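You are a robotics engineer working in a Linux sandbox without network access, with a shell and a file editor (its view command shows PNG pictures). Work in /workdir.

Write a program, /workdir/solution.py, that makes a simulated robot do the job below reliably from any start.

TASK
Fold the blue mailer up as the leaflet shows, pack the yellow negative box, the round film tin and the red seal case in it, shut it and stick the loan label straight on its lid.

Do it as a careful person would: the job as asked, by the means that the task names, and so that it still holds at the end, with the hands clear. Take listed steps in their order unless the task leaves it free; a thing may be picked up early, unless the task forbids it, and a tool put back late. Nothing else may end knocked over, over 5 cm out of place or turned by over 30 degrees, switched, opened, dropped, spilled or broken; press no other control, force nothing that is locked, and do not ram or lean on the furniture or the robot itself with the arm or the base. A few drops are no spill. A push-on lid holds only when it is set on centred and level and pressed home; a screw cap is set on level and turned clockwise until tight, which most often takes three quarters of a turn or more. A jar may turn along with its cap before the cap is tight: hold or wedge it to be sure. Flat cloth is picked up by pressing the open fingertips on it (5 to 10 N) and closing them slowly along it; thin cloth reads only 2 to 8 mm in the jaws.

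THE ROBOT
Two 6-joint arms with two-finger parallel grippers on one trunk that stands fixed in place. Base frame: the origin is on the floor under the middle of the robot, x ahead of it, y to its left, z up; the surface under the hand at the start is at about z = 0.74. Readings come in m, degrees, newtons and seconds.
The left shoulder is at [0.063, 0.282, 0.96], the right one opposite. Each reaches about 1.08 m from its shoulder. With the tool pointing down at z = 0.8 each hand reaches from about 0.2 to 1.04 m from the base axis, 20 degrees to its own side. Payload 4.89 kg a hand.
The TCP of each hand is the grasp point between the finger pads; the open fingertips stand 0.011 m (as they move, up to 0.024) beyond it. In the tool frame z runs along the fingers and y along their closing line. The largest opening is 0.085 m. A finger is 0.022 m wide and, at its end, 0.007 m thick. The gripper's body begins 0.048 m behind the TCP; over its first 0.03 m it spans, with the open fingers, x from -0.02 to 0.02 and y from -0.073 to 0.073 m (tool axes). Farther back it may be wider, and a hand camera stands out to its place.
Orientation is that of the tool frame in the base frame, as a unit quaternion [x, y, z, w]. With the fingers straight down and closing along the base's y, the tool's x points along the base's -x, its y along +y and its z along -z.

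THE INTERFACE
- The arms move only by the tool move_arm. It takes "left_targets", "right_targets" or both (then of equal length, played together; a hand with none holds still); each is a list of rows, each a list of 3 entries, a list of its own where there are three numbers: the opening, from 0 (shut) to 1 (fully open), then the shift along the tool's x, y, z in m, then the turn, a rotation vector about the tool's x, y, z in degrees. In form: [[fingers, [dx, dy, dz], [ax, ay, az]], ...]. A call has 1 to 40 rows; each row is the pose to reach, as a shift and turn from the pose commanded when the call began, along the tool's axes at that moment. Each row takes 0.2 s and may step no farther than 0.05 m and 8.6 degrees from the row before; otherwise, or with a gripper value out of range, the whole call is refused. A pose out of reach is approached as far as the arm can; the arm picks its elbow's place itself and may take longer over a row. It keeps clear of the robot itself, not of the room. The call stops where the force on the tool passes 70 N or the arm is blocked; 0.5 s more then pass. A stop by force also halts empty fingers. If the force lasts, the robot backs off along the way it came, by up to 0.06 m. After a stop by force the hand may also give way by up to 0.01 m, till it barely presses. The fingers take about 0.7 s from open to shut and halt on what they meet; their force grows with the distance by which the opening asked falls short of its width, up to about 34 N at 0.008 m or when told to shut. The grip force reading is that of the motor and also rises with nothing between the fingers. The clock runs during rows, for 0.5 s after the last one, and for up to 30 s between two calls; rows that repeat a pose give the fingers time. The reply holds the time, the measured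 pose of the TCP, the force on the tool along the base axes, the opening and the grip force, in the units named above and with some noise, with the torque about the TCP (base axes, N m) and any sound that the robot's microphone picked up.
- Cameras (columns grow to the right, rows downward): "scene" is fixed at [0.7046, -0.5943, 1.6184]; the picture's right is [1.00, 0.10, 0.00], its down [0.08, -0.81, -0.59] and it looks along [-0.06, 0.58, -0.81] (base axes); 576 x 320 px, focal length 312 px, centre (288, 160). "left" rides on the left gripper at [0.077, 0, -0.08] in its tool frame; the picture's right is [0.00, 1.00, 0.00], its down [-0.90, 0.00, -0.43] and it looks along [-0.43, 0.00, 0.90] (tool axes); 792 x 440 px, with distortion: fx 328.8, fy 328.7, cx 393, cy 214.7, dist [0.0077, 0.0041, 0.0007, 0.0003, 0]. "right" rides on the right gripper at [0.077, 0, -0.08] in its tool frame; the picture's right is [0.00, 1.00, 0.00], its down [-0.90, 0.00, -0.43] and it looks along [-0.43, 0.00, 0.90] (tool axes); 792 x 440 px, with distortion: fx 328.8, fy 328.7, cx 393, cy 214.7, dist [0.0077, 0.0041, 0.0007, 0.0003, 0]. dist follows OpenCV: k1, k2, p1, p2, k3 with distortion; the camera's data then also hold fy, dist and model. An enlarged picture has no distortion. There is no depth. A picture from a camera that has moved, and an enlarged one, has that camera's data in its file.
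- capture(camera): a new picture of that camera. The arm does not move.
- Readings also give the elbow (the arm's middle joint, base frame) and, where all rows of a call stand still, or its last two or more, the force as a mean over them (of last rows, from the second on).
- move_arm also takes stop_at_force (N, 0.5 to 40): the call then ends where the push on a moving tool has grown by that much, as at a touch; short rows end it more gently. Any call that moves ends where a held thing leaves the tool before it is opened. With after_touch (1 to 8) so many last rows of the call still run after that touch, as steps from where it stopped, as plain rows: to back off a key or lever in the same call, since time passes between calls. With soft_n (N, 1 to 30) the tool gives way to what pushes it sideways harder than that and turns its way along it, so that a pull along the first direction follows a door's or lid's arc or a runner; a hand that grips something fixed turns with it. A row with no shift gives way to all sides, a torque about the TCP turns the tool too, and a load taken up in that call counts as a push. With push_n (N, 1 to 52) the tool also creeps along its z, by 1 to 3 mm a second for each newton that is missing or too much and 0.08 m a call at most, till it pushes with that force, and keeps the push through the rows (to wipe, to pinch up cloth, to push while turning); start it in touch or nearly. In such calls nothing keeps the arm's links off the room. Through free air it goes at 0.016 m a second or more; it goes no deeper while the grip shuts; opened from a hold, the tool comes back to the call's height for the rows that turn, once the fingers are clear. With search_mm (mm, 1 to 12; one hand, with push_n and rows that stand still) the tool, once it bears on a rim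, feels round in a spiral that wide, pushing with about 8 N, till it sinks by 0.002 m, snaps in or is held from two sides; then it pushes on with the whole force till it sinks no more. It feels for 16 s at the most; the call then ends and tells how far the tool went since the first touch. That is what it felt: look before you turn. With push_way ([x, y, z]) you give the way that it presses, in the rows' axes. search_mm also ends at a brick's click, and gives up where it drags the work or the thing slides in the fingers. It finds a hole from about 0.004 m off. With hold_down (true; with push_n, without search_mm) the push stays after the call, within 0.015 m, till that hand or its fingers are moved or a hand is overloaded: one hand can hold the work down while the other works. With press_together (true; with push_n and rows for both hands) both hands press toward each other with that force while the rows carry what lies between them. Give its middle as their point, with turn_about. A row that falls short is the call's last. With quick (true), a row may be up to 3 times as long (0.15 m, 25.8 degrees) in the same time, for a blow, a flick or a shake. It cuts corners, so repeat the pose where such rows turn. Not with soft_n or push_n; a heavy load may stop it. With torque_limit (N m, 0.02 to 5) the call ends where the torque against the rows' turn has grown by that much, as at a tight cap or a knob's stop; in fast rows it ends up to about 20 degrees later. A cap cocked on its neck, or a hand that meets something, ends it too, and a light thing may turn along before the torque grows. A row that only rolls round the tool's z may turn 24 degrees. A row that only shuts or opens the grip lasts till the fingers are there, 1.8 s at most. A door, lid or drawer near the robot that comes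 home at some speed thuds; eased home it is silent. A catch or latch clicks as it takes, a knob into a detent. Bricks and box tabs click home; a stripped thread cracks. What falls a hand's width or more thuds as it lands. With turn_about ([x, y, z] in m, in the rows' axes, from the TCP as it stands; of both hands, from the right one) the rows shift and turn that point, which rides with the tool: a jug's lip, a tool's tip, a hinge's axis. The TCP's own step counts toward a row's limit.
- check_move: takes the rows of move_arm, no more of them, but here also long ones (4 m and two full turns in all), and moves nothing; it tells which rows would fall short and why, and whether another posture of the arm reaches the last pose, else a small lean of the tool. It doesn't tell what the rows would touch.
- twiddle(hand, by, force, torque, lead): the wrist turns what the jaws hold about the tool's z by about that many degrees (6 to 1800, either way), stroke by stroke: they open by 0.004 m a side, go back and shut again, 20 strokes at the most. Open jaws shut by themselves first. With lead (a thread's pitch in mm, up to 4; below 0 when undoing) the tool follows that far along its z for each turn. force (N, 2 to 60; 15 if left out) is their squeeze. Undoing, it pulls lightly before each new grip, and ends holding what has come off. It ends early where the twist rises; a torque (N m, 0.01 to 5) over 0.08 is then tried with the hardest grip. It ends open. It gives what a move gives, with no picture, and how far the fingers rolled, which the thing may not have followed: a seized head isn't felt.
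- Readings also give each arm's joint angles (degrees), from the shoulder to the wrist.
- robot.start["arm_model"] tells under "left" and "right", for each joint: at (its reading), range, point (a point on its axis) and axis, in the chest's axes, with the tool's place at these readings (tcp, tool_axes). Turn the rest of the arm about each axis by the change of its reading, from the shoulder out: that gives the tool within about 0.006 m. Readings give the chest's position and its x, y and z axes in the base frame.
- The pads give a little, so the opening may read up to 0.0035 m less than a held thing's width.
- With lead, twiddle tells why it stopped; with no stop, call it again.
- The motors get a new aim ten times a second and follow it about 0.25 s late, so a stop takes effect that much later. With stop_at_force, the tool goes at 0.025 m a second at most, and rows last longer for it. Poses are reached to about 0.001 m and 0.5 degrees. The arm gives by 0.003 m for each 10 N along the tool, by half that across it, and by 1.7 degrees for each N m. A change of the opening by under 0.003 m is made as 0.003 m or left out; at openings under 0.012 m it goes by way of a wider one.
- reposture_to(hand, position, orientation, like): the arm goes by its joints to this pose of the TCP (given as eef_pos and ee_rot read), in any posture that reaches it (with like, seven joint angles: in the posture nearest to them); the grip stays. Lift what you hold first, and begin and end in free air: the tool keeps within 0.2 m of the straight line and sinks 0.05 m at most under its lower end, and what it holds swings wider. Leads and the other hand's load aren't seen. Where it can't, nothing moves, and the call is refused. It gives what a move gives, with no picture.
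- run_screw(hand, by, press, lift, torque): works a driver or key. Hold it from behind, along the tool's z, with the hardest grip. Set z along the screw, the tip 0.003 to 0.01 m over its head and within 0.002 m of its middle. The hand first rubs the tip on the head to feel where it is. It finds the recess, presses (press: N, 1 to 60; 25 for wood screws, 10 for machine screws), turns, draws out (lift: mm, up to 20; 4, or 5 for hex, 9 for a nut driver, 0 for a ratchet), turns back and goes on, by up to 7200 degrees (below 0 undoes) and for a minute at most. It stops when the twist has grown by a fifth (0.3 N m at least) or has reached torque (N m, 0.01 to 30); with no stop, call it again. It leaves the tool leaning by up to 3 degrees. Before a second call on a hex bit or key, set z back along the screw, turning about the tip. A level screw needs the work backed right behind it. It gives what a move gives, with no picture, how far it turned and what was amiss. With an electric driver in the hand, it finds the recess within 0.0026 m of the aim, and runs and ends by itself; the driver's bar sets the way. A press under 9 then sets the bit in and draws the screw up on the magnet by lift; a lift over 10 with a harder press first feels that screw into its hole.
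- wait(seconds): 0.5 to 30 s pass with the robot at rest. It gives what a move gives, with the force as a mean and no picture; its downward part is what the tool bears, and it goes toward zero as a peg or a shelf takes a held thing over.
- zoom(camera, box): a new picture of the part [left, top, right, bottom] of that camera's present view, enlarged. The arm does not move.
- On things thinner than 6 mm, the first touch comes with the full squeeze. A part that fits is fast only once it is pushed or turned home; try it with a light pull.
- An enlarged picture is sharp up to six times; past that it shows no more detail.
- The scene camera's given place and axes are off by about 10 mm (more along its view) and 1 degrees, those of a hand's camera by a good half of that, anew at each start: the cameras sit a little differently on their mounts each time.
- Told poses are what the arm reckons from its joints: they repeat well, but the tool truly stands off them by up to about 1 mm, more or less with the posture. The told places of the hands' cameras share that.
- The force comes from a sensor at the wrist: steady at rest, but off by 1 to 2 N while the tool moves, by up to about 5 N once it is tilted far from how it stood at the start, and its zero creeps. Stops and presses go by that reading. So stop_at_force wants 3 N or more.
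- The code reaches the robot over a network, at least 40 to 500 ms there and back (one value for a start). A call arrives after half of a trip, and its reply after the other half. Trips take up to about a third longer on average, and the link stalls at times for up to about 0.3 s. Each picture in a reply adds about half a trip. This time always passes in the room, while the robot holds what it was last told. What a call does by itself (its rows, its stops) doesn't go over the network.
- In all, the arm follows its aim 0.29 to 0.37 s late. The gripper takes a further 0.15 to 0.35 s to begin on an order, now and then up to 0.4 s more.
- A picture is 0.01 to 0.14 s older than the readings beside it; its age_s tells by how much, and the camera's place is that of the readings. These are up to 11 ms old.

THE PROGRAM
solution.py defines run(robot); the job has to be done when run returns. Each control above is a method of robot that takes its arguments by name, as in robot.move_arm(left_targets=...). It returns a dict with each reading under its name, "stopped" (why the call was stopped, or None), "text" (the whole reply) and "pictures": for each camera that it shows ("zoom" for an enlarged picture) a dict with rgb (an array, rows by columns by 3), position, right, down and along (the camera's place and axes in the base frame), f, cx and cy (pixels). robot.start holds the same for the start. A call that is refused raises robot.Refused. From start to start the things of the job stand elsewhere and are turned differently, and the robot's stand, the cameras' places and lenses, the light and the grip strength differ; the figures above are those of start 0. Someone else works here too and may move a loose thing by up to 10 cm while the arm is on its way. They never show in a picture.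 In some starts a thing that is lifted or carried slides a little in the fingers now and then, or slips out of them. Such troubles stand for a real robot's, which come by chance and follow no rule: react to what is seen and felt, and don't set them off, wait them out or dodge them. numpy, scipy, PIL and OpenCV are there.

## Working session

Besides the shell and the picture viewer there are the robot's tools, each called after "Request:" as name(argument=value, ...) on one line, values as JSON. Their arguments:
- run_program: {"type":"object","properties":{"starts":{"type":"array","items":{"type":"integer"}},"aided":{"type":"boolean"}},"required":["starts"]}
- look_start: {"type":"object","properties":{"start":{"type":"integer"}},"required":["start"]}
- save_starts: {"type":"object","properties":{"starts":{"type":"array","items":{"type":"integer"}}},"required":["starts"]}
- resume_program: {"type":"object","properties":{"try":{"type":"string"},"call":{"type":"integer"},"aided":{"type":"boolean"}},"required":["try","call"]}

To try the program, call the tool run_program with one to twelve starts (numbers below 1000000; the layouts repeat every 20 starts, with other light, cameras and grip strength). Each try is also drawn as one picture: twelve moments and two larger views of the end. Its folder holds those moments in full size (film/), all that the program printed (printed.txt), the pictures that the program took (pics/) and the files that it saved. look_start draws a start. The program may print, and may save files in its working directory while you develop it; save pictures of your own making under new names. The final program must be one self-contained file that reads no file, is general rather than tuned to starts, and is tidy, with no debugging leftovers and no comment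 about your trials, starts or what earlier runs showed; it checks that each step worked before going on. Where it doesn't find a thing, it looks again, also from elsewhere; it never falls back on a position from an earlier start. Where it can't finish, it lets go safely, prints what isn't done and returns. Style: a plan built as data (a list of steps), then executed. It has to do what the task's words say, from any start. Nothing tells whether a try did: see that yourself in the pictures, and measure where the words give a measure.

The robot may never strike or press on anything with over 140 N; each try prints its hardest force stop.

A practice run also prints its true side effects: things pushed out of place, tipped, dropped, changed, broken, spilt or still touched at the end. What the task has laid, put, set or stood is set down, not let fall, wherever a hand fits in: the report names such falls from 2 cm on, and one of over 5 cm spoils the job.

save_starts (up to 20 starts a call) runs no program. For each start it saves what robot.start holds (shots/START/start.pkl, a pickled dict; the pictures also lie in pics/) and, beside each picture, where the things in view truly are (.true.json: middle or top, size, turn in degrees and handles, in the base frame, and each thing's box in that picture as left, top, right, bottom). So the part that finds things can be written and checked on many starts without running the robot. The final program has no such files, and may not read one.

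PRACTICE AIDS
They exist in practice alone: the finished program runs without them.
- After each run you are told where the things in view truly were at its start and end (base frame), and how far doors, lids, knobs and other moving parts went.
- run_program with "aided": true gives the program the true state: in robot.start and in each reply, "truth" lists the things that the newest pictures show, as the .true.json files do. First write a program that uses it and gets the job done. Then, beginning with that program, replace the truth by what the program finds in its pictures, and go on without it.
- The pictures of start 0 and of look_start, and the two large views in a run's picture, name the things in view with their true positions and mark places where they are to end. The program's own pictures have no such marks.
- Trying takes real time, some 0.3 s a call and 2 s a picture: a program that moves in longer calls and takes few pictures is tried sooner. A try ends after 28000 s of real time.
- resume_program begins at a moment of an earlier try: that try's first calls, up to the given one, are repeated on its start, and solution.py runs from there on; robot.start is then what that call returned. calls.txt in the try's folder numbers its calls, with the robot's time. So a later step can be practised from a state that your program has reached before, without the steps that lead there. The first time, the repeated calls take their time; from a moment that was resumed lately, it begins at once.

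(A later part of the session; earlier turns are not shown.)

View /workdir/view/a.png

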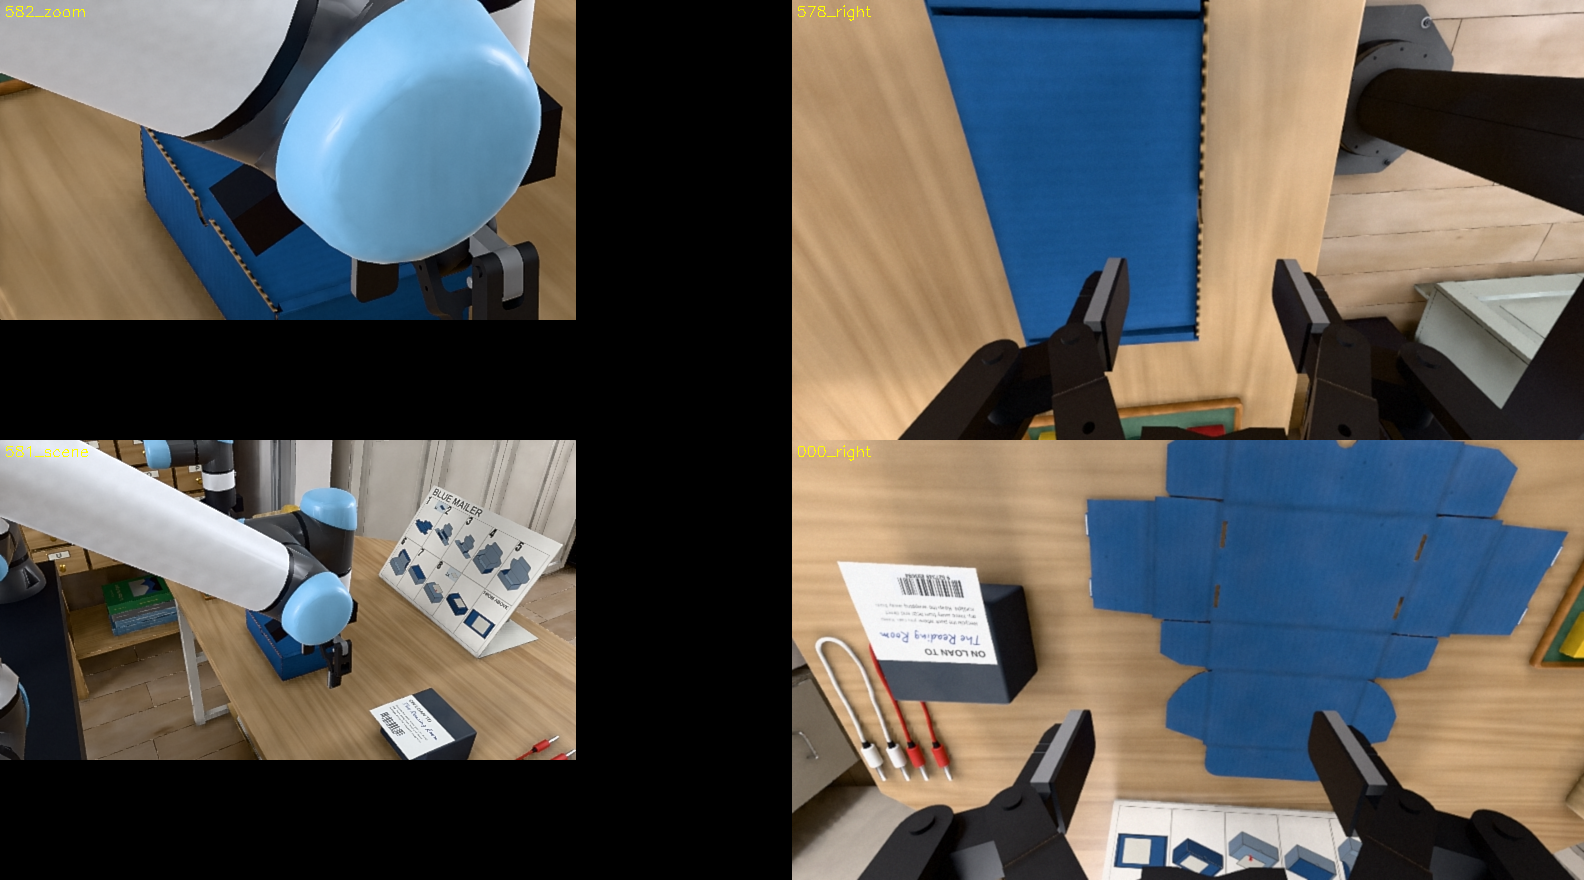

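```bash
cd /workdir; ls; ls dev runs
```

```text
dev
pics
runs
shots
solution.py
start0
view
dev:
core.py
lay.py
lib0.py
lid.py
model.py
mont.py
rect.py
srch.py
walls.py

runs:
002_start0
003_start0
004_start6
005_start6
006_start6
007_start6
008_start6
009_start19
010_start6
011_start6
012_start6
013_start6
014_start6
015_start6
016_start6
017_start6
018_start6
019_start6
020_start6
021_start6
022_start6
023_start6
024_start6
025_start6
026_start6
027_start6
028_start6
029_start6
030_start6
```

```bash
cd /workdir; cat dev/core.py
```

```text
import json, math, pickle
from collections import namedtuple
import numpy as np
import cv2
from scipy.spatial.transform import Rotation as Rot
np.set_printoptions(precision=1, suppress=True, linewidth=200)

HANDS = ('left', 'right')
UP = np.array([0., 0, 1])
DOWN = np.diag([-1., 1, -1])
Pose = namedtuple('Pose', 'p R g')
def vec(*a): return np.array(a, float)
def Rx(d): return Rot.from_euler('x', d, degrees=True).as_matrix()
def Ry(d): return Rot.from_euler('y', d, degrees=True).as_matrix()
def Rz(d): return Rot.from_euler('z', d, degrees=True).as_matrix()
def cos(d): return math.cos(math.radians(d))
def sin(d): return math.sin(math.radians(d))
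def lean(toward=0, by=0, camera=180): return Rz(toward)@Ry(by)@Rz(camera-180-toward)@DOWN
def tiplen(g): return float(np.interp(g, [0, .25, .5, .75, 1], [23.6, 23.6, 22, 17.6, 10.6]))
def corners(g): return np.array([(x, s*(42.5*g+y), z) for x in (-11, 11) for s in (-1, 1) for y, z in ((0, 0), (4.5, 0), (10, -6))])
def tip_at(pt, R, g=0, off=(0, 0)): return Pose(np.array(pt, float)-R@[off[0], off[1], tiplen(g)], R, g)
def against(pt, R, n=UP, g=0):
    n = np.array(n, float); return tip_at(np.array(pt)+n*(corners(g)@R.T@-n).max(), R, g)
def shifted(pose, d, g=None): return Pose(pose.p+d, pose.R, pose.g if g is None else g)

class Frame:
    def __init__(s, x, y, yaw, z=740.): s.o = vec(x, y, z); s.yaw = yaw; s.R = Rz(yaw)
    def __call__(s, a):
        if isinstance(a, Pose): return Pose(s.o+s.R@a.p, s.R@a.R, a.g)
        if isinstance(a, list): return [s(b) for b in a]
        return s.o+np.asarray(a)@s.R.T
    def local(s, a):
        if isinstance(a, Pose): return Pose(s.R.T@(a.p-s.o), s.R.T@a.R, a.g)
        return (np.asarray(a)-s.o)@s.R
def tip_of(pose, off=(0, 0)): return pose.p+pose.R@[off[0], off[1], tiplen(pose.g)]

class Rig:
    def __init__(s, robot):
        s.robot = robot; s.last = robot.start if 'left_eef_pos' in robot.start else robot.wait(seconds=0.5); s.cmd = {}
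        for h in HANDS: s.cmd[h] = s.measured(h, min(1.0, round(s.last[h+'_width']/.085, 2)))
    def measured(s, h, g=None):
        return Pose(1000*np.array(s.last[h+'_eef_pos']), Rot.from_quat(s.last[h+'_ee_rot']).as_matrix(), s.cmd[h].g if g is None else g)
    def force(s, h): return np.array(s.last[h+'_wrist_force'])
    def width(s, h): return 1000*s.last[h+'_width']
    def sync(s, h): s.cmd[h] = s.measured(h)
    def rows(s, paths, step, turn):
        prev = {h: s.cmd[h] for h in paths}; out = {h: [] for h in paths}
        for i in range(max(map(len, paths.values()))):
            aim = {h: v[min(i, len(v)-1)] for h, v in paths.items()}
            spin = {h: Rot.from_matrix(prev[h].R.T@aim[h].R).as_rotvec() for h in paths}
            n = max(1, *(math.ceil(max(np.linalg.norm(aim[h].p-prev[h].p)/step, np.degrees(np.linalg.norm(spin[h]))/turn)-1e-6) for h in paths))
            for h in paths:
                a, b = prev[h], aim[h]
                out[h] += [Pose(a.p+(b.p-a.p)*k/n, a.R@Rot.from_rotvec(spin[h]*k/n).as_matrix(), b.g) for k in range(1, n+1)]
            prev = aim
        return out
    def relative(s, h, rows):
        p0, R0, _ = s.cmd[h]
        return [[float(g), (R0.T@(p-p0)/1000).tolist(), Rot.from_matrix(R0.T@R).as_rotvec(degrees=True).tolist()] for p, R, g in rows]
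    def check(s, **kw):
        return s.robot.check_move(**{h+'_targets': s.relative(h, v if isinstance(v, list) else [v]) for h, v in kw.items()})['text']
    def go(s, step=40, turn=7.5, settle=0, free=False, **kw):
        paths = {h: kw.pop(h) for h in HANDS if h in kw}
        rows = s.rows({h: v if isinstance(v, list) else [v] for h, v in paths.items()}, step, turn)
        for v in rows.values(): v += [v[-1]]*(settle+free)
        while any(rows.values()):
            n = 1
            while n < min(40, *map(len, rows.values())) and all(Rot.from_matrix(s.cmd[h].R.T@v[n].R).magnitude() < 2.8 for h, v in rows.items()): n += 1
            s.last = r = s.robot.move_arm(**{h+'_targets': s.relative(h, v[:n]) for h, v in rows.items()}, **kw)
            cut = bool(r['stopped']) or 'out of reach' in r['text'] or 'stopped in row' in r['text']
            for h, v in rows.items():
                s.cmd[h] = v[n-1]
                if cut or 'push_n' in kw: s.sync(h)
            if cut and 'left the tool' in str(r['stopped']):
                k = int(str(r['stopped']).split('row ')[1].split()[0]); rows = s.rows({h: v[k-1:] for h, v in rows.items()}, step, turn); continue
            if cut:
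                if 'as much as was asked' not in str(r['stopped']): print('!!', r['stopped'], [l[:200] for l in r['text'].split('\n') if 'reach' in l])
                return False
            rows = {h: v[n:] for h, v in rows.items()}
        if free:
            for h in paths:
                e = s.measured(h).p-s.cmd[h].p
                if np.linalg.norm(e) > 1.5: print('   sync', h, e)
                s.sync(h)
        return True
    def touch(s, h, d, force=4, step=2):
        return not s.go(**{h: shifted(s.cmd[h], d)}, step=step, stop_at_force=force)
    def bear(s, h, N, n=8):
        s.go(**{h: [s.cmd[h]]*n}, push_n=N, push_way=(s.cmd[h].R.T@-UP).tolist(), hold_down=True)
        s.cmd[h] = shifted(s.cmd[h], -UP*N/2.3)
    def by(s, h, d, **kw): return s.go(**{h: shifted(s.cmd[h], d)}, **kw)

def truth(r): return {t['name']: t for t in r.get('truth', [])}
def angles(r): return {n.replace('blue mailer ', '').replace('right ','R').replace('left ','L').replace('wall','').replace('front ear','fear').replace('back ear','bear').replace('lid wing','wing').replace('tuck ','').replace(' ',''): t['now'] for n, t in sorted(truth(r).items()) if 'now' in t}
def true_frame(r):
    m = truth(r)['blue mailer']; return Frame(m['centre'][0]*1000, m['centre'][1]*1000, (m['yaw']+90+180) % 360-180)
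def zoomat(robot, P, size=260):
    pic = robot.capture(camera='scene')['pictures']['scene'] if not hasattr(robot, '_sc') else robot._sc
    robot._sc = pic
    d = np.array(P)/1000-pic['position']; z = d@pic['along']
    u = pic['cx']+pic['f']*(d@pic['right'])/z; v = pic['cy']+pic['f']*(d@pic['down'])/z; w = pic['f']*size/1000/z
    return robot.zoom(camera='scene', box=[max(0, int(u-w)), max(0, int(v-w*.555)), min(576, int(u+w)), min(320, int(v+w*.555))])
SEEN = {}
def state(robot, tag, cam='scene'):
    r = robot.capture(camera=cam); m = truth(r).get('blue mailer', {})
    A = angles(r); ch = {k: v for k, v in A.items() if abs(v-SEEN.get(k, 0)) > 0.9}; SEEN.update(ch)
    c = '%s %s %s' % (np.array(m.get('centre', [0]))*1000, m.get('yaw', -90)+90, m.get('tilt'))
    print(tag, c if c != SEEN.get('c') else '', ' '.join('%s %.0f' % kv for kv in ch.items())); SEEN['c'] = c
    return r

def sym(p): return p+[(x, -y) for x, y in p[::-1]]
PANELS = {'base': (None, None, None, sym([(-61.5, 108.3), (61.5, 108.3)])),
 'front': ('base', (-61.5, 0), (-1, 0), sym([(-124.3, 105), (-61.5, 105)])),
 'back': ('base', (61.5, 0), (1, 0), sym([(61.5, 105), (124.5, 105)])),
 'lid': ('back', (124.5, 0), (1, 0), sym([(124.5, 98), (244, 98)])),
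 'flap': ('lid', (244, 0), (1, 0), sym([(244, 92), (282, 92), (295, 86), (300, 73)]))}
for n, s in (('L', 1), ('R', -1)):
    m = lambda p: [(x, s*y) for x, y in p]
    PANELS[n+'fear'] = ('front', (0, s*104.7), (0, s), m([(-64, 104.7), (-64, 160), (-67, 162.7), (-107, 162.7), (-119.5, 138), (-122, 104.7)]))
    PANELS[n+'bear'] = ('back', (0, s*104.7), (0, s), m([(64, 104.7), (64, 160), (67, 162.7), (107, 162.7), (119.5, 138), (122, 104.7)]))
    PANELS[n+'outer'] = ('base', (0, s*108.3), (0, s), m([(-62.5, 108.3), (-62.5, 171.4), (62.5, 171.4), (62.5, 108.3)]))
    PANELS[n+'top'] = (n+'outer', (0, s*171.4), (0, s), m([(-58, 171.4), (-58, 178), (58, 178), (58, 171.4)]))
    PANELS[n+'inner'] = (n+'top', (0, s*178), (0, s), m([(-58, 178), (-55.5, 240), (55.5, 240), (58, 178)]))
    PANELS[n+'wing'] = ('lid', (0, s*97.3), (0, s), m([(127, 97.3), (129, 108), (140, 123), (157, 138), (178, 151), (218, 151), (237, 97.3)]))
def hinged(name, A):
    parent, o, d, _ = PANELS[name]
    if parent is None: return np.eye(3), np.zeros(3)
    o = vec(*o, 1.5); R = Rot.from_rotvec(np.cross([*d, 0], UP)*math.radians(A.get(name, 0))).as_matrix()
    Rp, tp = hinged(parent, A); return Rp@R, Rp@(o-R@o)+tp
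def spot(name, X, Y, Z=0, **A):
    R, t = hinged(name, A); return R@[X, Y, Z]+t, -R[:, 2]
def push(name, X, Y, R, g=0, **A):
    P, n = spot(name, X, Y, **A); return against(P, R, n, g)
```

```bash
cd /workdir; cat dev/walls.py; cat dev/lid.py; echo -------; tail -n 40 solution.py
```

```text
def hold(rig, B, h, X, Y, R, N=30, g=0, above=45):
    rig.go(**{h: B([against((X, Y, above), R, g=g), against((X, Y, 9), R, g=g)])}, free=True)
    rig.touch(h, -14*UP); rig.bear(h, N)
def release(rig, h, up=25):
    rig.by(h, (up+13)*UP, step=12, free=True)
def drag(robot, rig, B, to):
    spots = {'left': (vec(90, 135, 3), lean(90, 15)), 'right': (vec(90, -135, 3), lean(-90, 15))}
    rig.go(**{h: B([against(p+80*UP, R), against(p+7*UP, R)]) for h, (p, R) in spots.items()}, free=True)
    at = {}
    for h in HANDS:
        rig.touch(h, -14*UP); at[h] = B.local(rig.measured(h))
    rig.go(**{h: B(shifted(at[h], -3.5*UP)) for h in HANDS}, settle=1); print('drag F', rig.force('left'), rig.force('right'))
    way = [Frame(*(B.o+(to.o-B.o)*t)[:2], B.yaw+(to.yaw-B.yaw)*t) for t in np.linspace(0, 1, 9)[1:]]
    rig.go(**{h: [F(shifted(at[h], -3.5*UP)) for F in way] for h in HANDS}, step=10, settle=1); print('drag F', rig.force('left'), rig.force('right'))
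    rig.go(**{h: to(shifted(at[h], 60*UP)) for h in HANDS}, free=True)

def pry(robot, rig, B, h, at_edge, out, path, gap=8):
    """at_edge: pose with the finger on the table against the free edge; out: its outward normal; path: offsets from there"""
    rig.go(**{h: B([shifted(at_edge, out*gap+40*UP), shifted(at_edge, out*gap+6*UP)])}, free=True)
    t = rig.touch(h, -11*UP); z = B.local(rig.measured(h)).p[2]
    rig.by(h, 0.5*UP+(rig.measured(h).p-rig.cmd[h].p), settle=1); f0 = rig.force(h)
    t2 = rig.touch(h, B.R@-out*(gap+8), step=1)
    at = B.local(rig.measured(h)); print('pry', t, t2, 'z', round(z-at_edge.p[2], 1), 'edge err', at.p-at_edge.p, 'F', B.R.T@(rig.force(h)-f0))
    for part in path:
        rig.go(**{h: B([shifted(at, d) for d in part])}, step=3); print('   ', B.R.T@(rig.force(h)-f0), end='')
    print()
    return at
def back_wall(robot, rig, B):
    hold(rig, B, 'left', -40, 0, lean(170, 32, 90))
    print('hold', rig.force('left'))
    Y = -40; R = lean(0, 4, 270); out = vec(1, 0, 0); edge = vec(300, Y, 0); off = (0, 42.6*np.sign(R[0, 1]))
    def arc(pre=0, **A): return spot('flap', 300-pre, Y, **A)[0]-edge
    at = pry(robot, rig, B, 'right', tip_at(edge, R, 1, off), out, [[arc(7, flap=t) for t in ts] for ts in ((0,), (2, 4, 6), (9, 12, 15), (18, 21, 24, 27), (30, 33, 36, 39))])
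    state(robot, 'pried')
    rig.go(right=B([shifted(at, arc(flap=39)+[14, 0, 0]), shifted(at, vec(8, 0, 25)), shifted(at, vec(8, 0, 0.5))]), free=True)
    state(robot, 'rest')
    rig.touch('right', B.R@-out*20, step=1.5); print('edge', B.local(rig.measured('right')).p-at.p)
    for ts in ((12, 18, 24), (30, 37, 45), (55, 65, 75), (82, 90)):
        rig.go(right=B([shifted(at, arc(flap=t)-[3*(t < 70), 0, 10+max(0, t-45)*.4]) for t in ts]), step=6); print(ts, B.R.T@rig.force('right'), end='')
        state(robot, '')
    def holding(th, by, g=0, pull=0):
        P, _ = spot('lid', 244+pull, Y, 1.5, back=th); R = lean(180, by, 270)
        return tip_at(P-26*R[:, 2], R, g)
    rig.go(right=B([shifted(holding(0, 0, g), vec(1.5-42.5*g, 0, 0)) for g in (.8, .6, .4, .2)]+[holding(0, 0)]), step=5, settle=4)
    print('pinch', rig.width('right'), rig.last['right_grasp_force'], B.R.T@rig.force('right')); state(robot, ''); zoomat(robot, B.o+[100, 0, 50])
    for th in (10, 20, 35, 50, 65, 80, 95, 105, 115):
        rig.go(right=B(holding(th, max(0, th-60)*.55)), step=12); print(th, B.R.T@rig.force('right'), end=''); state(robot, '')
    zoomat(robot, B.o+[0, 0, 100])
    rig.go(right=B([holding(th, max(0, th-60)*.55) for th in (100, 85, 70, 55)]), step=20)
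    rig.go(right=B(holding(55, 0, .7)), settle=3); rig.by('right', 50*UP, free=True)
    state(robot, 'rest')
    rig.go(right=B([tip_at((215, Y, 230), lean(0, 0, 225)), tip_at((225, Y, 220), DOWN), tip_at((215, Y, 150), DOWN)]))
    for th, r, by in ((60, 185, 5), (75, 175, 15), (90, 160, 25), (97, 120, 30), (102, 80, 30), (105, 52, 30), (115, 50, 30), (130, 48, 30), (140, 48, 25), (150, 50, 25), (160, 52, 25), (170, 52, 25)):
        rig.go(right=B(push('back', 61.5+r, Y-15, lean(0, by), back=th)), step=10, settle=1)
        print(th, B.R.T@rig.force('right'), end=' '); state(robot, '')
        
    rig.go(right=B([push('back', 110, Y, lean(0, 30), back=th) for th in (140, 120, 100)]+[tip_at((130, -100, 80), lean(0, 15)), tip_at((150, -220, 120), DOWN)]), step=10)
    state(robot, 'back done')

MIR = np.diag([1., -1, 1])
def mirror(a, s):
    """poses are written for the right hand at work; s = 1 mirrors them for the left"""
    if isinstance(a, list): return [mirror(b, s) for b in a]
    if s < 0: return a
    return Pose(MIR@a.p, MIR@a.R@MIR, a.g) if isinstance(a, Pose) else MIR@a
def front_wall(robot, rig, B):
    hold(rig, B, 'left', 27, -10, lean(108, 30, 165), above=80)
    Y = -32; R = DOWN; out = vec(-1, 0, 0); edge = vec(-124.3, Y, 0)
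    def arc(pre=0, **A): return spot('front', -124.3+pre, Y, **A)[0]-edge
    rig.go(right=B([tip_at((0, -220, 150), DOWN), tip_at((-140, -100, 100), DOWN)]))
    at = pry(robot, rig, B, 'right', against(edge, R, out), out, [[arc(7, front=t) for t in ts] for ts in ((0,), (2, 4, 6), (9, 12, 15), (18, 21, 24, 27), (30, 33, 36, 39))])
    state(robot, 'pried')
    rig.go(right=B([shifted(at, arc(front=39)+14*out), shifted(at, 8*out+25*UP), shifted(at, 8*out+.5*UP)]), free=True)
    state(robot, 'rest')
    rig.touch('right', B.R@-out*20, step=1.5); print('edge', B.local(rig.measured('right')).p-at.p)
    for ts in ((12, 18, 24), (30, 37, 45), (55, 65)):
        rig.go(right=B([shifted(at, arc(front=t)-3*out-10*UP) for t in ts]), step=6); print(ts, B.R.T@rig.force('right'), end='')
        state(robot, '')
    for th, Y, by in ((80, -45, 10), (100, -60, 20), (120, -75, 25), (135, -75, 25), (148, -75, 25), (158, -75, 25), (168, -75, 25)):
        rig.go(right=B(push('front', -113, Y, lean(215, by, 200), front=th)), step=8, settle=1)
        print(th, B.R.T@rig.force('right'), end=' '); state(robot, '')
    zoomat(robot, B.o+[0, 0, 50])
    rig.go(right=B([push('front', -113, Y, lean(215, 25, 200), front=th) for th in (150, 130, 110, 90, 70)]+[tip_at((-110, -120, 100), DOWN)]), step=10)
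    release(rig, 'left', 80)
    state(robot, 'front done')
def ears(robot, rig, B, s):
    h, o, n = ('right', 'left', 'R') if s < 0 else ('left', 'right', 'L')
    M = lambda a: B(mirror(a, s))
    p = mirror(against((-8, 55, 3), lean(90, 20, 90)), s)
    rig.go(**{o: B(shifted(p, 120*UP)), h: M(tip_at((-100, -170, 110), DOWN))})
    hold(rig, B, o, -8, -55*s, p.R, above=80)
    W = dict(front=86, back=86)
    R = DOWN; P = lambda a: push('Rfear', -80, -104.7-45, R, Rfear=a, **W)
    rig.go(**{h: M([shifted(P(-45), 70*UP), P(-45)])}, free=True)
    for a in ((-15, 15, 45), (70, 90), (110, 130), (145,), (160,), (175,)):
        rig.go(**{h: M([P(x) for x in a])}, step=10); print(a, B.R.T@rig.force(h), end=' '); state(robot, '', h)
    rig.go(**{h: M([P(150), P(120), P(90), P(60), shifted(P(60), 70*UP)])}, step=15)
    state(robot, 'front ear')
    K = ((-40, 290, 36, 285), (-15, 285, 36, 280), (15, 268, 35, 265), (45, 240, 30, 215), (70, 225, 26, 205), (90, 215, 24, 200), (110, 208, 25, 195), (130, 200, 26, 190), (145, 195, 28, 190), (160, 195, 30, 190), (175, 195, 30, 190))
    K = [push('Rbear', 86, -104.7-45, lean(*k[1:]), Rbear=k[0], **W) for k in K]
    rig.go(**{h: M([shifted(K[0], (-60, -60, 60)), shifted(K[0], (0, -50, 20)), K[0]])}, free=True)
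    for k in K[1:]:
        rig.go(**{h: M(k)}, step=10); print(B.R.T@rig.force(h), end=' '); state(robot, '', h)
    rig.go(**{h: M([K[8], K[6], K[4], shifted(K[4], (-20, -40, 70))])}, step=15)
    state(robot, 'back ear', h); state(robot, 'back ear'); zoomat(robot, B.o+[0, 0, 50])
def finger(pt, R, n, g, way):
    """the finger that lies toward `way` touches pt"""
    side = np.sign(R[:, 1]@way); C = corners(g); C = C[np.sign(C[:, 1]+1e-6*side) == side]-[0, side*(42.5*g+2.25), 0]
    return tip_at(pt+n*(C@R.T@-n).max(), R, g, (0, side*(42.5*g+2.25)))
def side_wall(robot, rig, B, s):
    h = 'right' if s < 0 else 'left'; M = lambda a: mirror(a, s); out = vec(0, -1, 0); edge = vec(0, -240, 0)
    R = lean(270, 4, 180)
    def arc(t, f, pre=0): return spot('Rinner', 0, -240+pre, Router=t, Rtop=f/2, Rinner=f/2)[0]-edge
    e = tip_at(edge, R, 1, (0, -42.6))
    rig.go(**{h: B(M(shifted(e, (0, 0, 100))))})
    at = pry(robot, rig, B, h, M(e), M(out), [[M(arc(0, t, 7)) for t in ts] for ts in ((0,), (2, 4, 6), (9, 12, 15), (20, 25, 30), (35, 40, 45), (50, 55, 60, 65))])
    state(robot, 'pried', h); at = M(at)
    rig.go(**{h: B(M([shifted(at, arc(0, 65)+20*out), shifted(at, 70*UP)]))}, free=True)
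    state(robot, 'rest', h)
    e = tip_at(edge+10*out, DOWN)
    rig.go(**{h: B(M([shifted(e, 3*out+70*UP), shifted(e, 3*out+6*UP)]))}, free=True)
    for ts in (((0, 22), (0, 30), (2, 42)), ((6, 52), (12, 55)), ((20, 55), (30, 55))):
        rig.go(**{h: B(M([shifted(e, arc(*t)-20*UP) for t in ts]))}, step=8); print(ts, B.R.T@rig.force(h), end='')
        state(robot, '', h)
    def at(t, f, g, X, by):
        P, n = spot('Rinner', X, -220, Router=t, Rtop=f*.3, Rinner=f*.7); return finger(P, lean(180, by, 180), n, g, -out)
    R = lean(180, 35, 180); low = lambda g, z: tip_at((15, -111+42.5*max(g, .14), z), R, g)
    rig.go(**{h: B(M([at(*a) for a in ((45, 55, 0, 4, 8), (60, 55, 0, 9, 16), (75, 55, .35, 14, 26), (90, 55, .7, 15, 35), (90, 80, .7, 15, 35), (90, 100, .7, 15, 35), (90, 120, .7, 15, 35))]))}, step=8, settle=1)
    print(B.R.T@rig.force(h), end=''); B = true_frame(state(robot, 'rolled', h))
    o = 'left' if s < 0 else 'right'; release(rig, o, 90); rig.go(**{o: B(M(Pose(vec(-20, 70, 100), lean(90, 35, 100), 1.)))})
    for g, z in ((.55, 44), (.45, 36), (.35, 30), (.25, 26), (.16, 24), (.115, 20)):
        rig.go(**{h: B(M(low(g, z)))}, step=5, settle=2); print(g, round(rig.width(h), 1), rig.last[h+'_grasp_force'], B.R.T@rig.force(h))
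    for z in (14, 9, 6, 3, 0, -3, -6):
        rig.go(**{h: B(M(low(g, z)))}, step=2, settle=1); print(z, round(rig.width(h), 1), B.R.T@rig.force(h), B.local(tip_of(rig.measured(h))), 'click' in rig.last['text'], end=''); state(robot, '', 'left' if s < 0 else 'right')
        if 'click' in rig.last['text']: break
    rig.go(**{h: B(M(low(.115, 13)))}); rig.go(**{h: B(M(low(.115, 13)._replace(g=.3)))}, settle=3); rig.by(h, 100*UP, free=True)
    state(robot, 'done', h)
def upright(robot, rig, B, s):
    h = 'right' if s < 0 else 'left'; M = lambda a: B(mirror(a, s))
    P = lambda th: push('front', -115, -50, DOWN, front=th)
    rig.go(**{h: M([tip_at((-110, -150, 130), DOWN), shifted(P(60), 70*UP), P(60)])}, free=True)
    for th in (85, 90, 95, 99):
        rig.go(**{h: M(P(th))}, step=6, settle=1); print(th, B.R.T@rig.force(h), end=''); state(robot, '')
    rig.go(**{h: M([P(60), shifted(P(60), 70*UP)])}, step=15); state(robot, 'front up')
    Y = -55
    rig.go(**{h: M([tip_at((-60, -220, 130), DOWN), tip_at((200, -220, 200), DOWN), tip_at((230, Y, 220), DOWN), tip_at((215, Y, 150), DOWN)])}, free=True); state(robot, 'behind')
    for th, r, by in ((60, 175, 10), (72, 160, 20), (82, 140, 25), (88, 120, 25), (94, 110, 25), (99, 110, 25)):
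        rig.go(**{h: M(push('back', 61.5+r, Y, lean(0, by), back=th))}, step=8, settle=1); print(th, B.R.T@rig.force(h), end=''); state(robot, '')
    rig.go(**{h: M([push('back', 171.5, Y, lean(0, 25), back=70), tip_at((170, -220, 150), DOWN), tip_at((0, -220, 130), DOWN)])}, step=25); state(robot, 'back up')
def wing(robot, rig, B, s, floor=3):
    h, o = ('right', 'left') if s < 0 else ('left', 'right'); M = lambda a: B(mirror(a, s))
    W = dict(back=89, lid=0)
    P, _ = spot('flap', 276, 35, 1.5, flap=20, **W); R = lean(180, 19, 90)@Ry(-20)
    p = tip_at(P, R); op = lambda d: Pose(p.p-R[:, 2]*d, R, .6)
    rig.go(**{o: M([shifted(op(80), (0, 80, 0)), op(70), op(0)]), h: M(tip_at((0, -230, 200), DOWN))}, free=True)
    rig.go(**{o: M(p)}, settle=4); print('pinch', rig.width(o), rig.force(o), R[:, 2]); rig.bear(o, 20); state(robot, 'held', o)
    P = lambda w, tw: push('Rwing', 195, -97.3-42, lean(tw, 30, 180), Rwing=w, **W)
    rig.go(**{h: M([shifted(P(-25, 300), (0, -50, 0)), P(-25, 300)])}, free=True)
    for K in (((0, 300), (15, 300), (30, 300)), ((45, 295), (60, 285)), ((75, 270), (90, 250)), ((105, 230), (120, 215)), ((135, 205), (150, 195)), ((165, 190),), ((178, 190),)):
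        rig.go(**{h: M([P(*k) for k in K])}, step=10); print(K[-1][0], B.R.T@rig.force(h), end=' '); state(robot, '', h); assert np.linalg.norm(rig.force(h)) < 30
    rig.go(**{h: M([P(150, 195), P(120, 215), P(90, 250), P(65, 270), tip_at((0, -230, 200), DOWN)])}, step=20)
    rig.go(**{o: M(p)}); rig.go(**{o: M(op(0))}, settle=3); rig.go(**{o: M([op(70), shifted(op(80), (0, 120, 0), 0)])}); state(robot, 'wing', h)
def tuck(robot, rig, B, A):
    p = against((20, 107, 66), lean(90, 30, 90))
    rig.go(left=B([shifted(p, (-30, 60, 80)), shifted(p, (0, 20, 20)), shifted(p, 7*UP)]), free=True); rig.touch('left', -14*UP); print(B.local(rig.measured('left')).p-p.p); rig.bear('left', 35)
    Y = 30; f0 = A['flap']; l0 = A['lid']
    def edge(f, l): return against(spot('flap', 300, Y, 1.5, back=88, lid=l, flap=f)[0]+1.5*UP, lean(200, 0, 180))
    rig.go(right=B([shifted(edge(f0, l0), (-40, -100, 40)), shifted(edge(f0, l0), 20*UP), shifted(edge(f0, l0), 5*UP)]), free=True)
    def say(t): print(t, B.R.T@rig.force('right'), end=' '); state(robot, '', 'right'); assert np.linalg.norm(rig.force('right')) < 30
    for fs in ((f0+8, f0+16), (50, 60), (70, 80)):
        rig.go(right=B([edge(f, l0) for f in fs]), step=6); say(fs[-1])
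    P = lambda l, f, c, by: push('flap', 244+c, Y, lean(200, by, 180), back=88, lid=l, flap=f)
    for k in ((l0, 92, 45, 5), (5, 102, 35, 10), (15, 110, 30, 15), (30, 114, 28, 20), (45, 116, 28, 25), (57, 118, 28, 30), (66, 118, 26, 30), (73, 118, 24, 30)):
        rig.go(right=B(P(*k)), step=8, settle=1); say(k)
    rig.by('right', B.R@vec(-22, 0, 2), step=6); say('off')
    rig.by('right', 70*UP); say('up')
    rig.go(right=B([push('lid', 228, Y-30, DOWN, back=88, lid=l) for l in (45, 60, 70, 80, 85)]), step=10); say('85')
    for l in (89, 92, 95):
        rig.go(right=B(push('lid', 228, Y-30, DOWN, back=88, lid=l)), step=4, settle=1); print('click' in rig.last['text'], end=''); say(l)
    rig.by('right', 70*UP, step=10); say('up'); release(rig, 'left', 60); robot.wait(seconds=5); say('end')
def shut(robot, rig, B):
    p = tip_at((10, 114, 68), lean(90, 18, 90))
    rig.go(left=B([shifted(p, (-30, 60, 80)), shifted(p, (0, 20, 20)), shifted(p, 7*UP)]), free=True); rig.touch('left', -14*UP); print(B.local(rig.measured('left')).p-p.p); rig.bear('left', 25)
    Y = 0
    def say(t): print(t, B.R.T@rig.force('right'), 'click' in rig.last['text'], end=' '); state(robot, '', 'right'); assert np.linalg.norm(rig.force('right')) < 30
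    def straddle(l, f, c, w=37):
        A, _ = spot('flap', 244+c, Y, back=89, lid=l, flap=f); P, n = spot('lid', 244, Y, back=89, lid=l)
        by = max(-10, l-91+math.degrees(math.asin(min(1, (P-A)@n/w)))); R = lean(180, by, 270)
        return tip_at(A, R, w/85, (0, -w/2*np.sign(R[0, 1])))
    def pressing(l, by, w):
        R = lean(180, by, 270); return tip_at(spot('lid', 212, Y, back=89, lid=l)[0], R, w/85, (0, w/2*np.sign(R[0, 1])))
    rig.go(right=B([shifted(straddle(0, 60, 32), (0, -100, 50)), shifted(straddle(0, 60, 32), (0, 0, 20)), straddle(0, 60, 32)]), free=True)
    for k in ((0, 95, 31), (5, 108, 30), (18, 110, 30), (30, 110, 30), (45, 110, 30), (58, 112, 29), (66, 112, 28), (72, 112, 26)):
        rig.go(right=B(straddle(*k)), step=8, settle=1); say(k)
    for k in ((73, 22, 45), (75, 10, 55), (80, 0, 60), (86, -5, 60), (90, -5, 60), (92, -5, 60), (94, -5, 60)):
        rig.go(right=B(pressing(*k)), step=5, settle=1); say(k)
    rig.by('right', 70*UP, step=10); say('up'); release(rig, 'left', 60); robot.wait(seconds=10); say('end')
-------
    rig.go(left=B([shifted(p, (-30, 60, 80)), shifted(p, (0, 20, 20)), shifted(p, 7*UP)]), free=True); rig.touch('left', -14*UP); print(B.local(rig.measured('left')).p-p.p); rig.bear('left', 35)
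    Y = 30; f0 = A['flap']; l0 = A['lid']
    def edge(f, l): return against(spot('flap', 300, Y, 1.5, back=88, lid=l, flap=f)[0]+1.5*UP, lean(200, 0, 180))
    rig.go(right=B([shifted(edge(f0, l0), (-40, -100, 40)), shifted(edge(f0, l0), 20*UP), shifted(edge(f0, l0), 5*UP)]), free=True)
    def say(t): print(t, B.R.T@rig.force('right'), end=' '); state(robot, '', 'right'); assert np.linalg.norm(rig.force('right')) < 30
    for fs in ((f0+8, f0+16), (50, 60), (70, 80)):
        rig.go(right=B([edge(f, l0) for f in fs]), step=6); say(fs[-1])
    P = lambda l, f, c, by: push('flap', 244+c, Y, lean(200, by, 180), back=88, lid=l, flap=f)
    for k in ((l0, 92, 45, 5), (5, 102, 35, 10), (15, 110, 30, 15), (30, 114, 28, 20), (45, 116, 28, 25), (57, 118, 28, 30), (66, 118, 26, 30), (73, 118, 24, 30)):
        rig.go(right=B(P(*k)), step=8, settle=1); say(k)
    rig.by('right', B.R@vec(-22, 0, 2), step=6); say('off')
    rig.by('right', 70*UP); say('up')
    rig.go(right=B([push('lid', 228, Y-30, DOWN, back=88, lid=l) for l in (45, 60, 70, 80, 85)]), step=10); say('85')
    for l in (89, 92, 95):
        rig.go(right=B(push('lid', 228, Y-30, DOWN, back=88, lid=l)), step=4, settle=1); print('click' in rig.last['text'], end=''); say(l)
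    rig.by('right', 70*UP, step=10); say('up'); release(rig, 'left', 60); robot.wait(seconds=5); say('end')
def shut(robot, rig, B):
    p = tip_at((10, 114, 68), lean(90, 18, 90))
    rig.go(left=B([shifted(p, (-30, 60, 80)), shifted(p, (0, 20, 20)), shifted(p, 7*UP)]), free=True); rig.touch('left', -14*UP); print(B.local(rig.measured('left')).p-p.p); rig.bear('left', 25)
    Y = 0
    def say(t): print(t, B.R.T@rig.force('right'), 'click' in rig.last['text'], end=' '); state(robot, '', 'right'); assert np.linalg.norm(rig.force('right')) < 30
    def straddle(l, f, c, w=37):
        A, _ = spot('flap', 244+c, Y, back=89, lid=l, flap=f); P, n = spot('lid', 244, Y, back=89, lid=l)
        by = max(-10, l-91+math.degrees(math.asin(min(1, (P-A)@n/w)))); R = lean(180, by, 270)
        return tip_at(A, R, w/85, (0, -w/2*np.sign(R[0, 1])))
    def pressing(l, by, w):
        R = lean(180, by, 270); return tip_at(spot('lid', 212, Y, back=89, lid=l)[0], R, w/85, (0, w/2*np.sign(R[0, 1])))
    rig.go(right=B([shifted(straddle(0, 60, 32), (0, -100, 50)), shifted(straddle(0, 60, 32), (0, 0, 20)), straddle(0, 60, 32)]), free=True)
    for k in ((0, 95, 31), (5, 108, 30), (18, 110, 30), (30, 110, 30), (45, 110, 30), (58, 112, 29), (66, 112, 28), (72, 112, 26)):
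        rig.go(right=B(straddle(*k)), step=8, settle=1); say(k)
    for k in ((73, 22, 45), (75, 10, 55), (80, 0, 60), (86, -5, 60), (90, -5, 60), (92, -5, 60), (94, -5, 60)):
        rig.go(right=B(pressing(*k)), step=5, settle=1); say(k)
    rig.by('right', 70*UP, step=10); say('up'); release(rig, 'left', 60); robot.wait(seconds=10); say('end')
def run(robot):
    rig = Rig(robot)
    rig.go(left=rig.cmd['left']._replace(g=0), right=shifted(rig.cmd['right'], 100*UP))
    r = state(robot, 'wings'); B = true_frame(r)
    shut(robot, rig, B)
    rig.go(left=B(tip_at((-60, 260, 160), DOWN, 1.)), right=B(tip_at((-60, -260, 160), DOWN, 1.)))
    B = true_frame(state(robot, 'end')); zoomat(robot, B.o+[0, 0, 60], 180)
```

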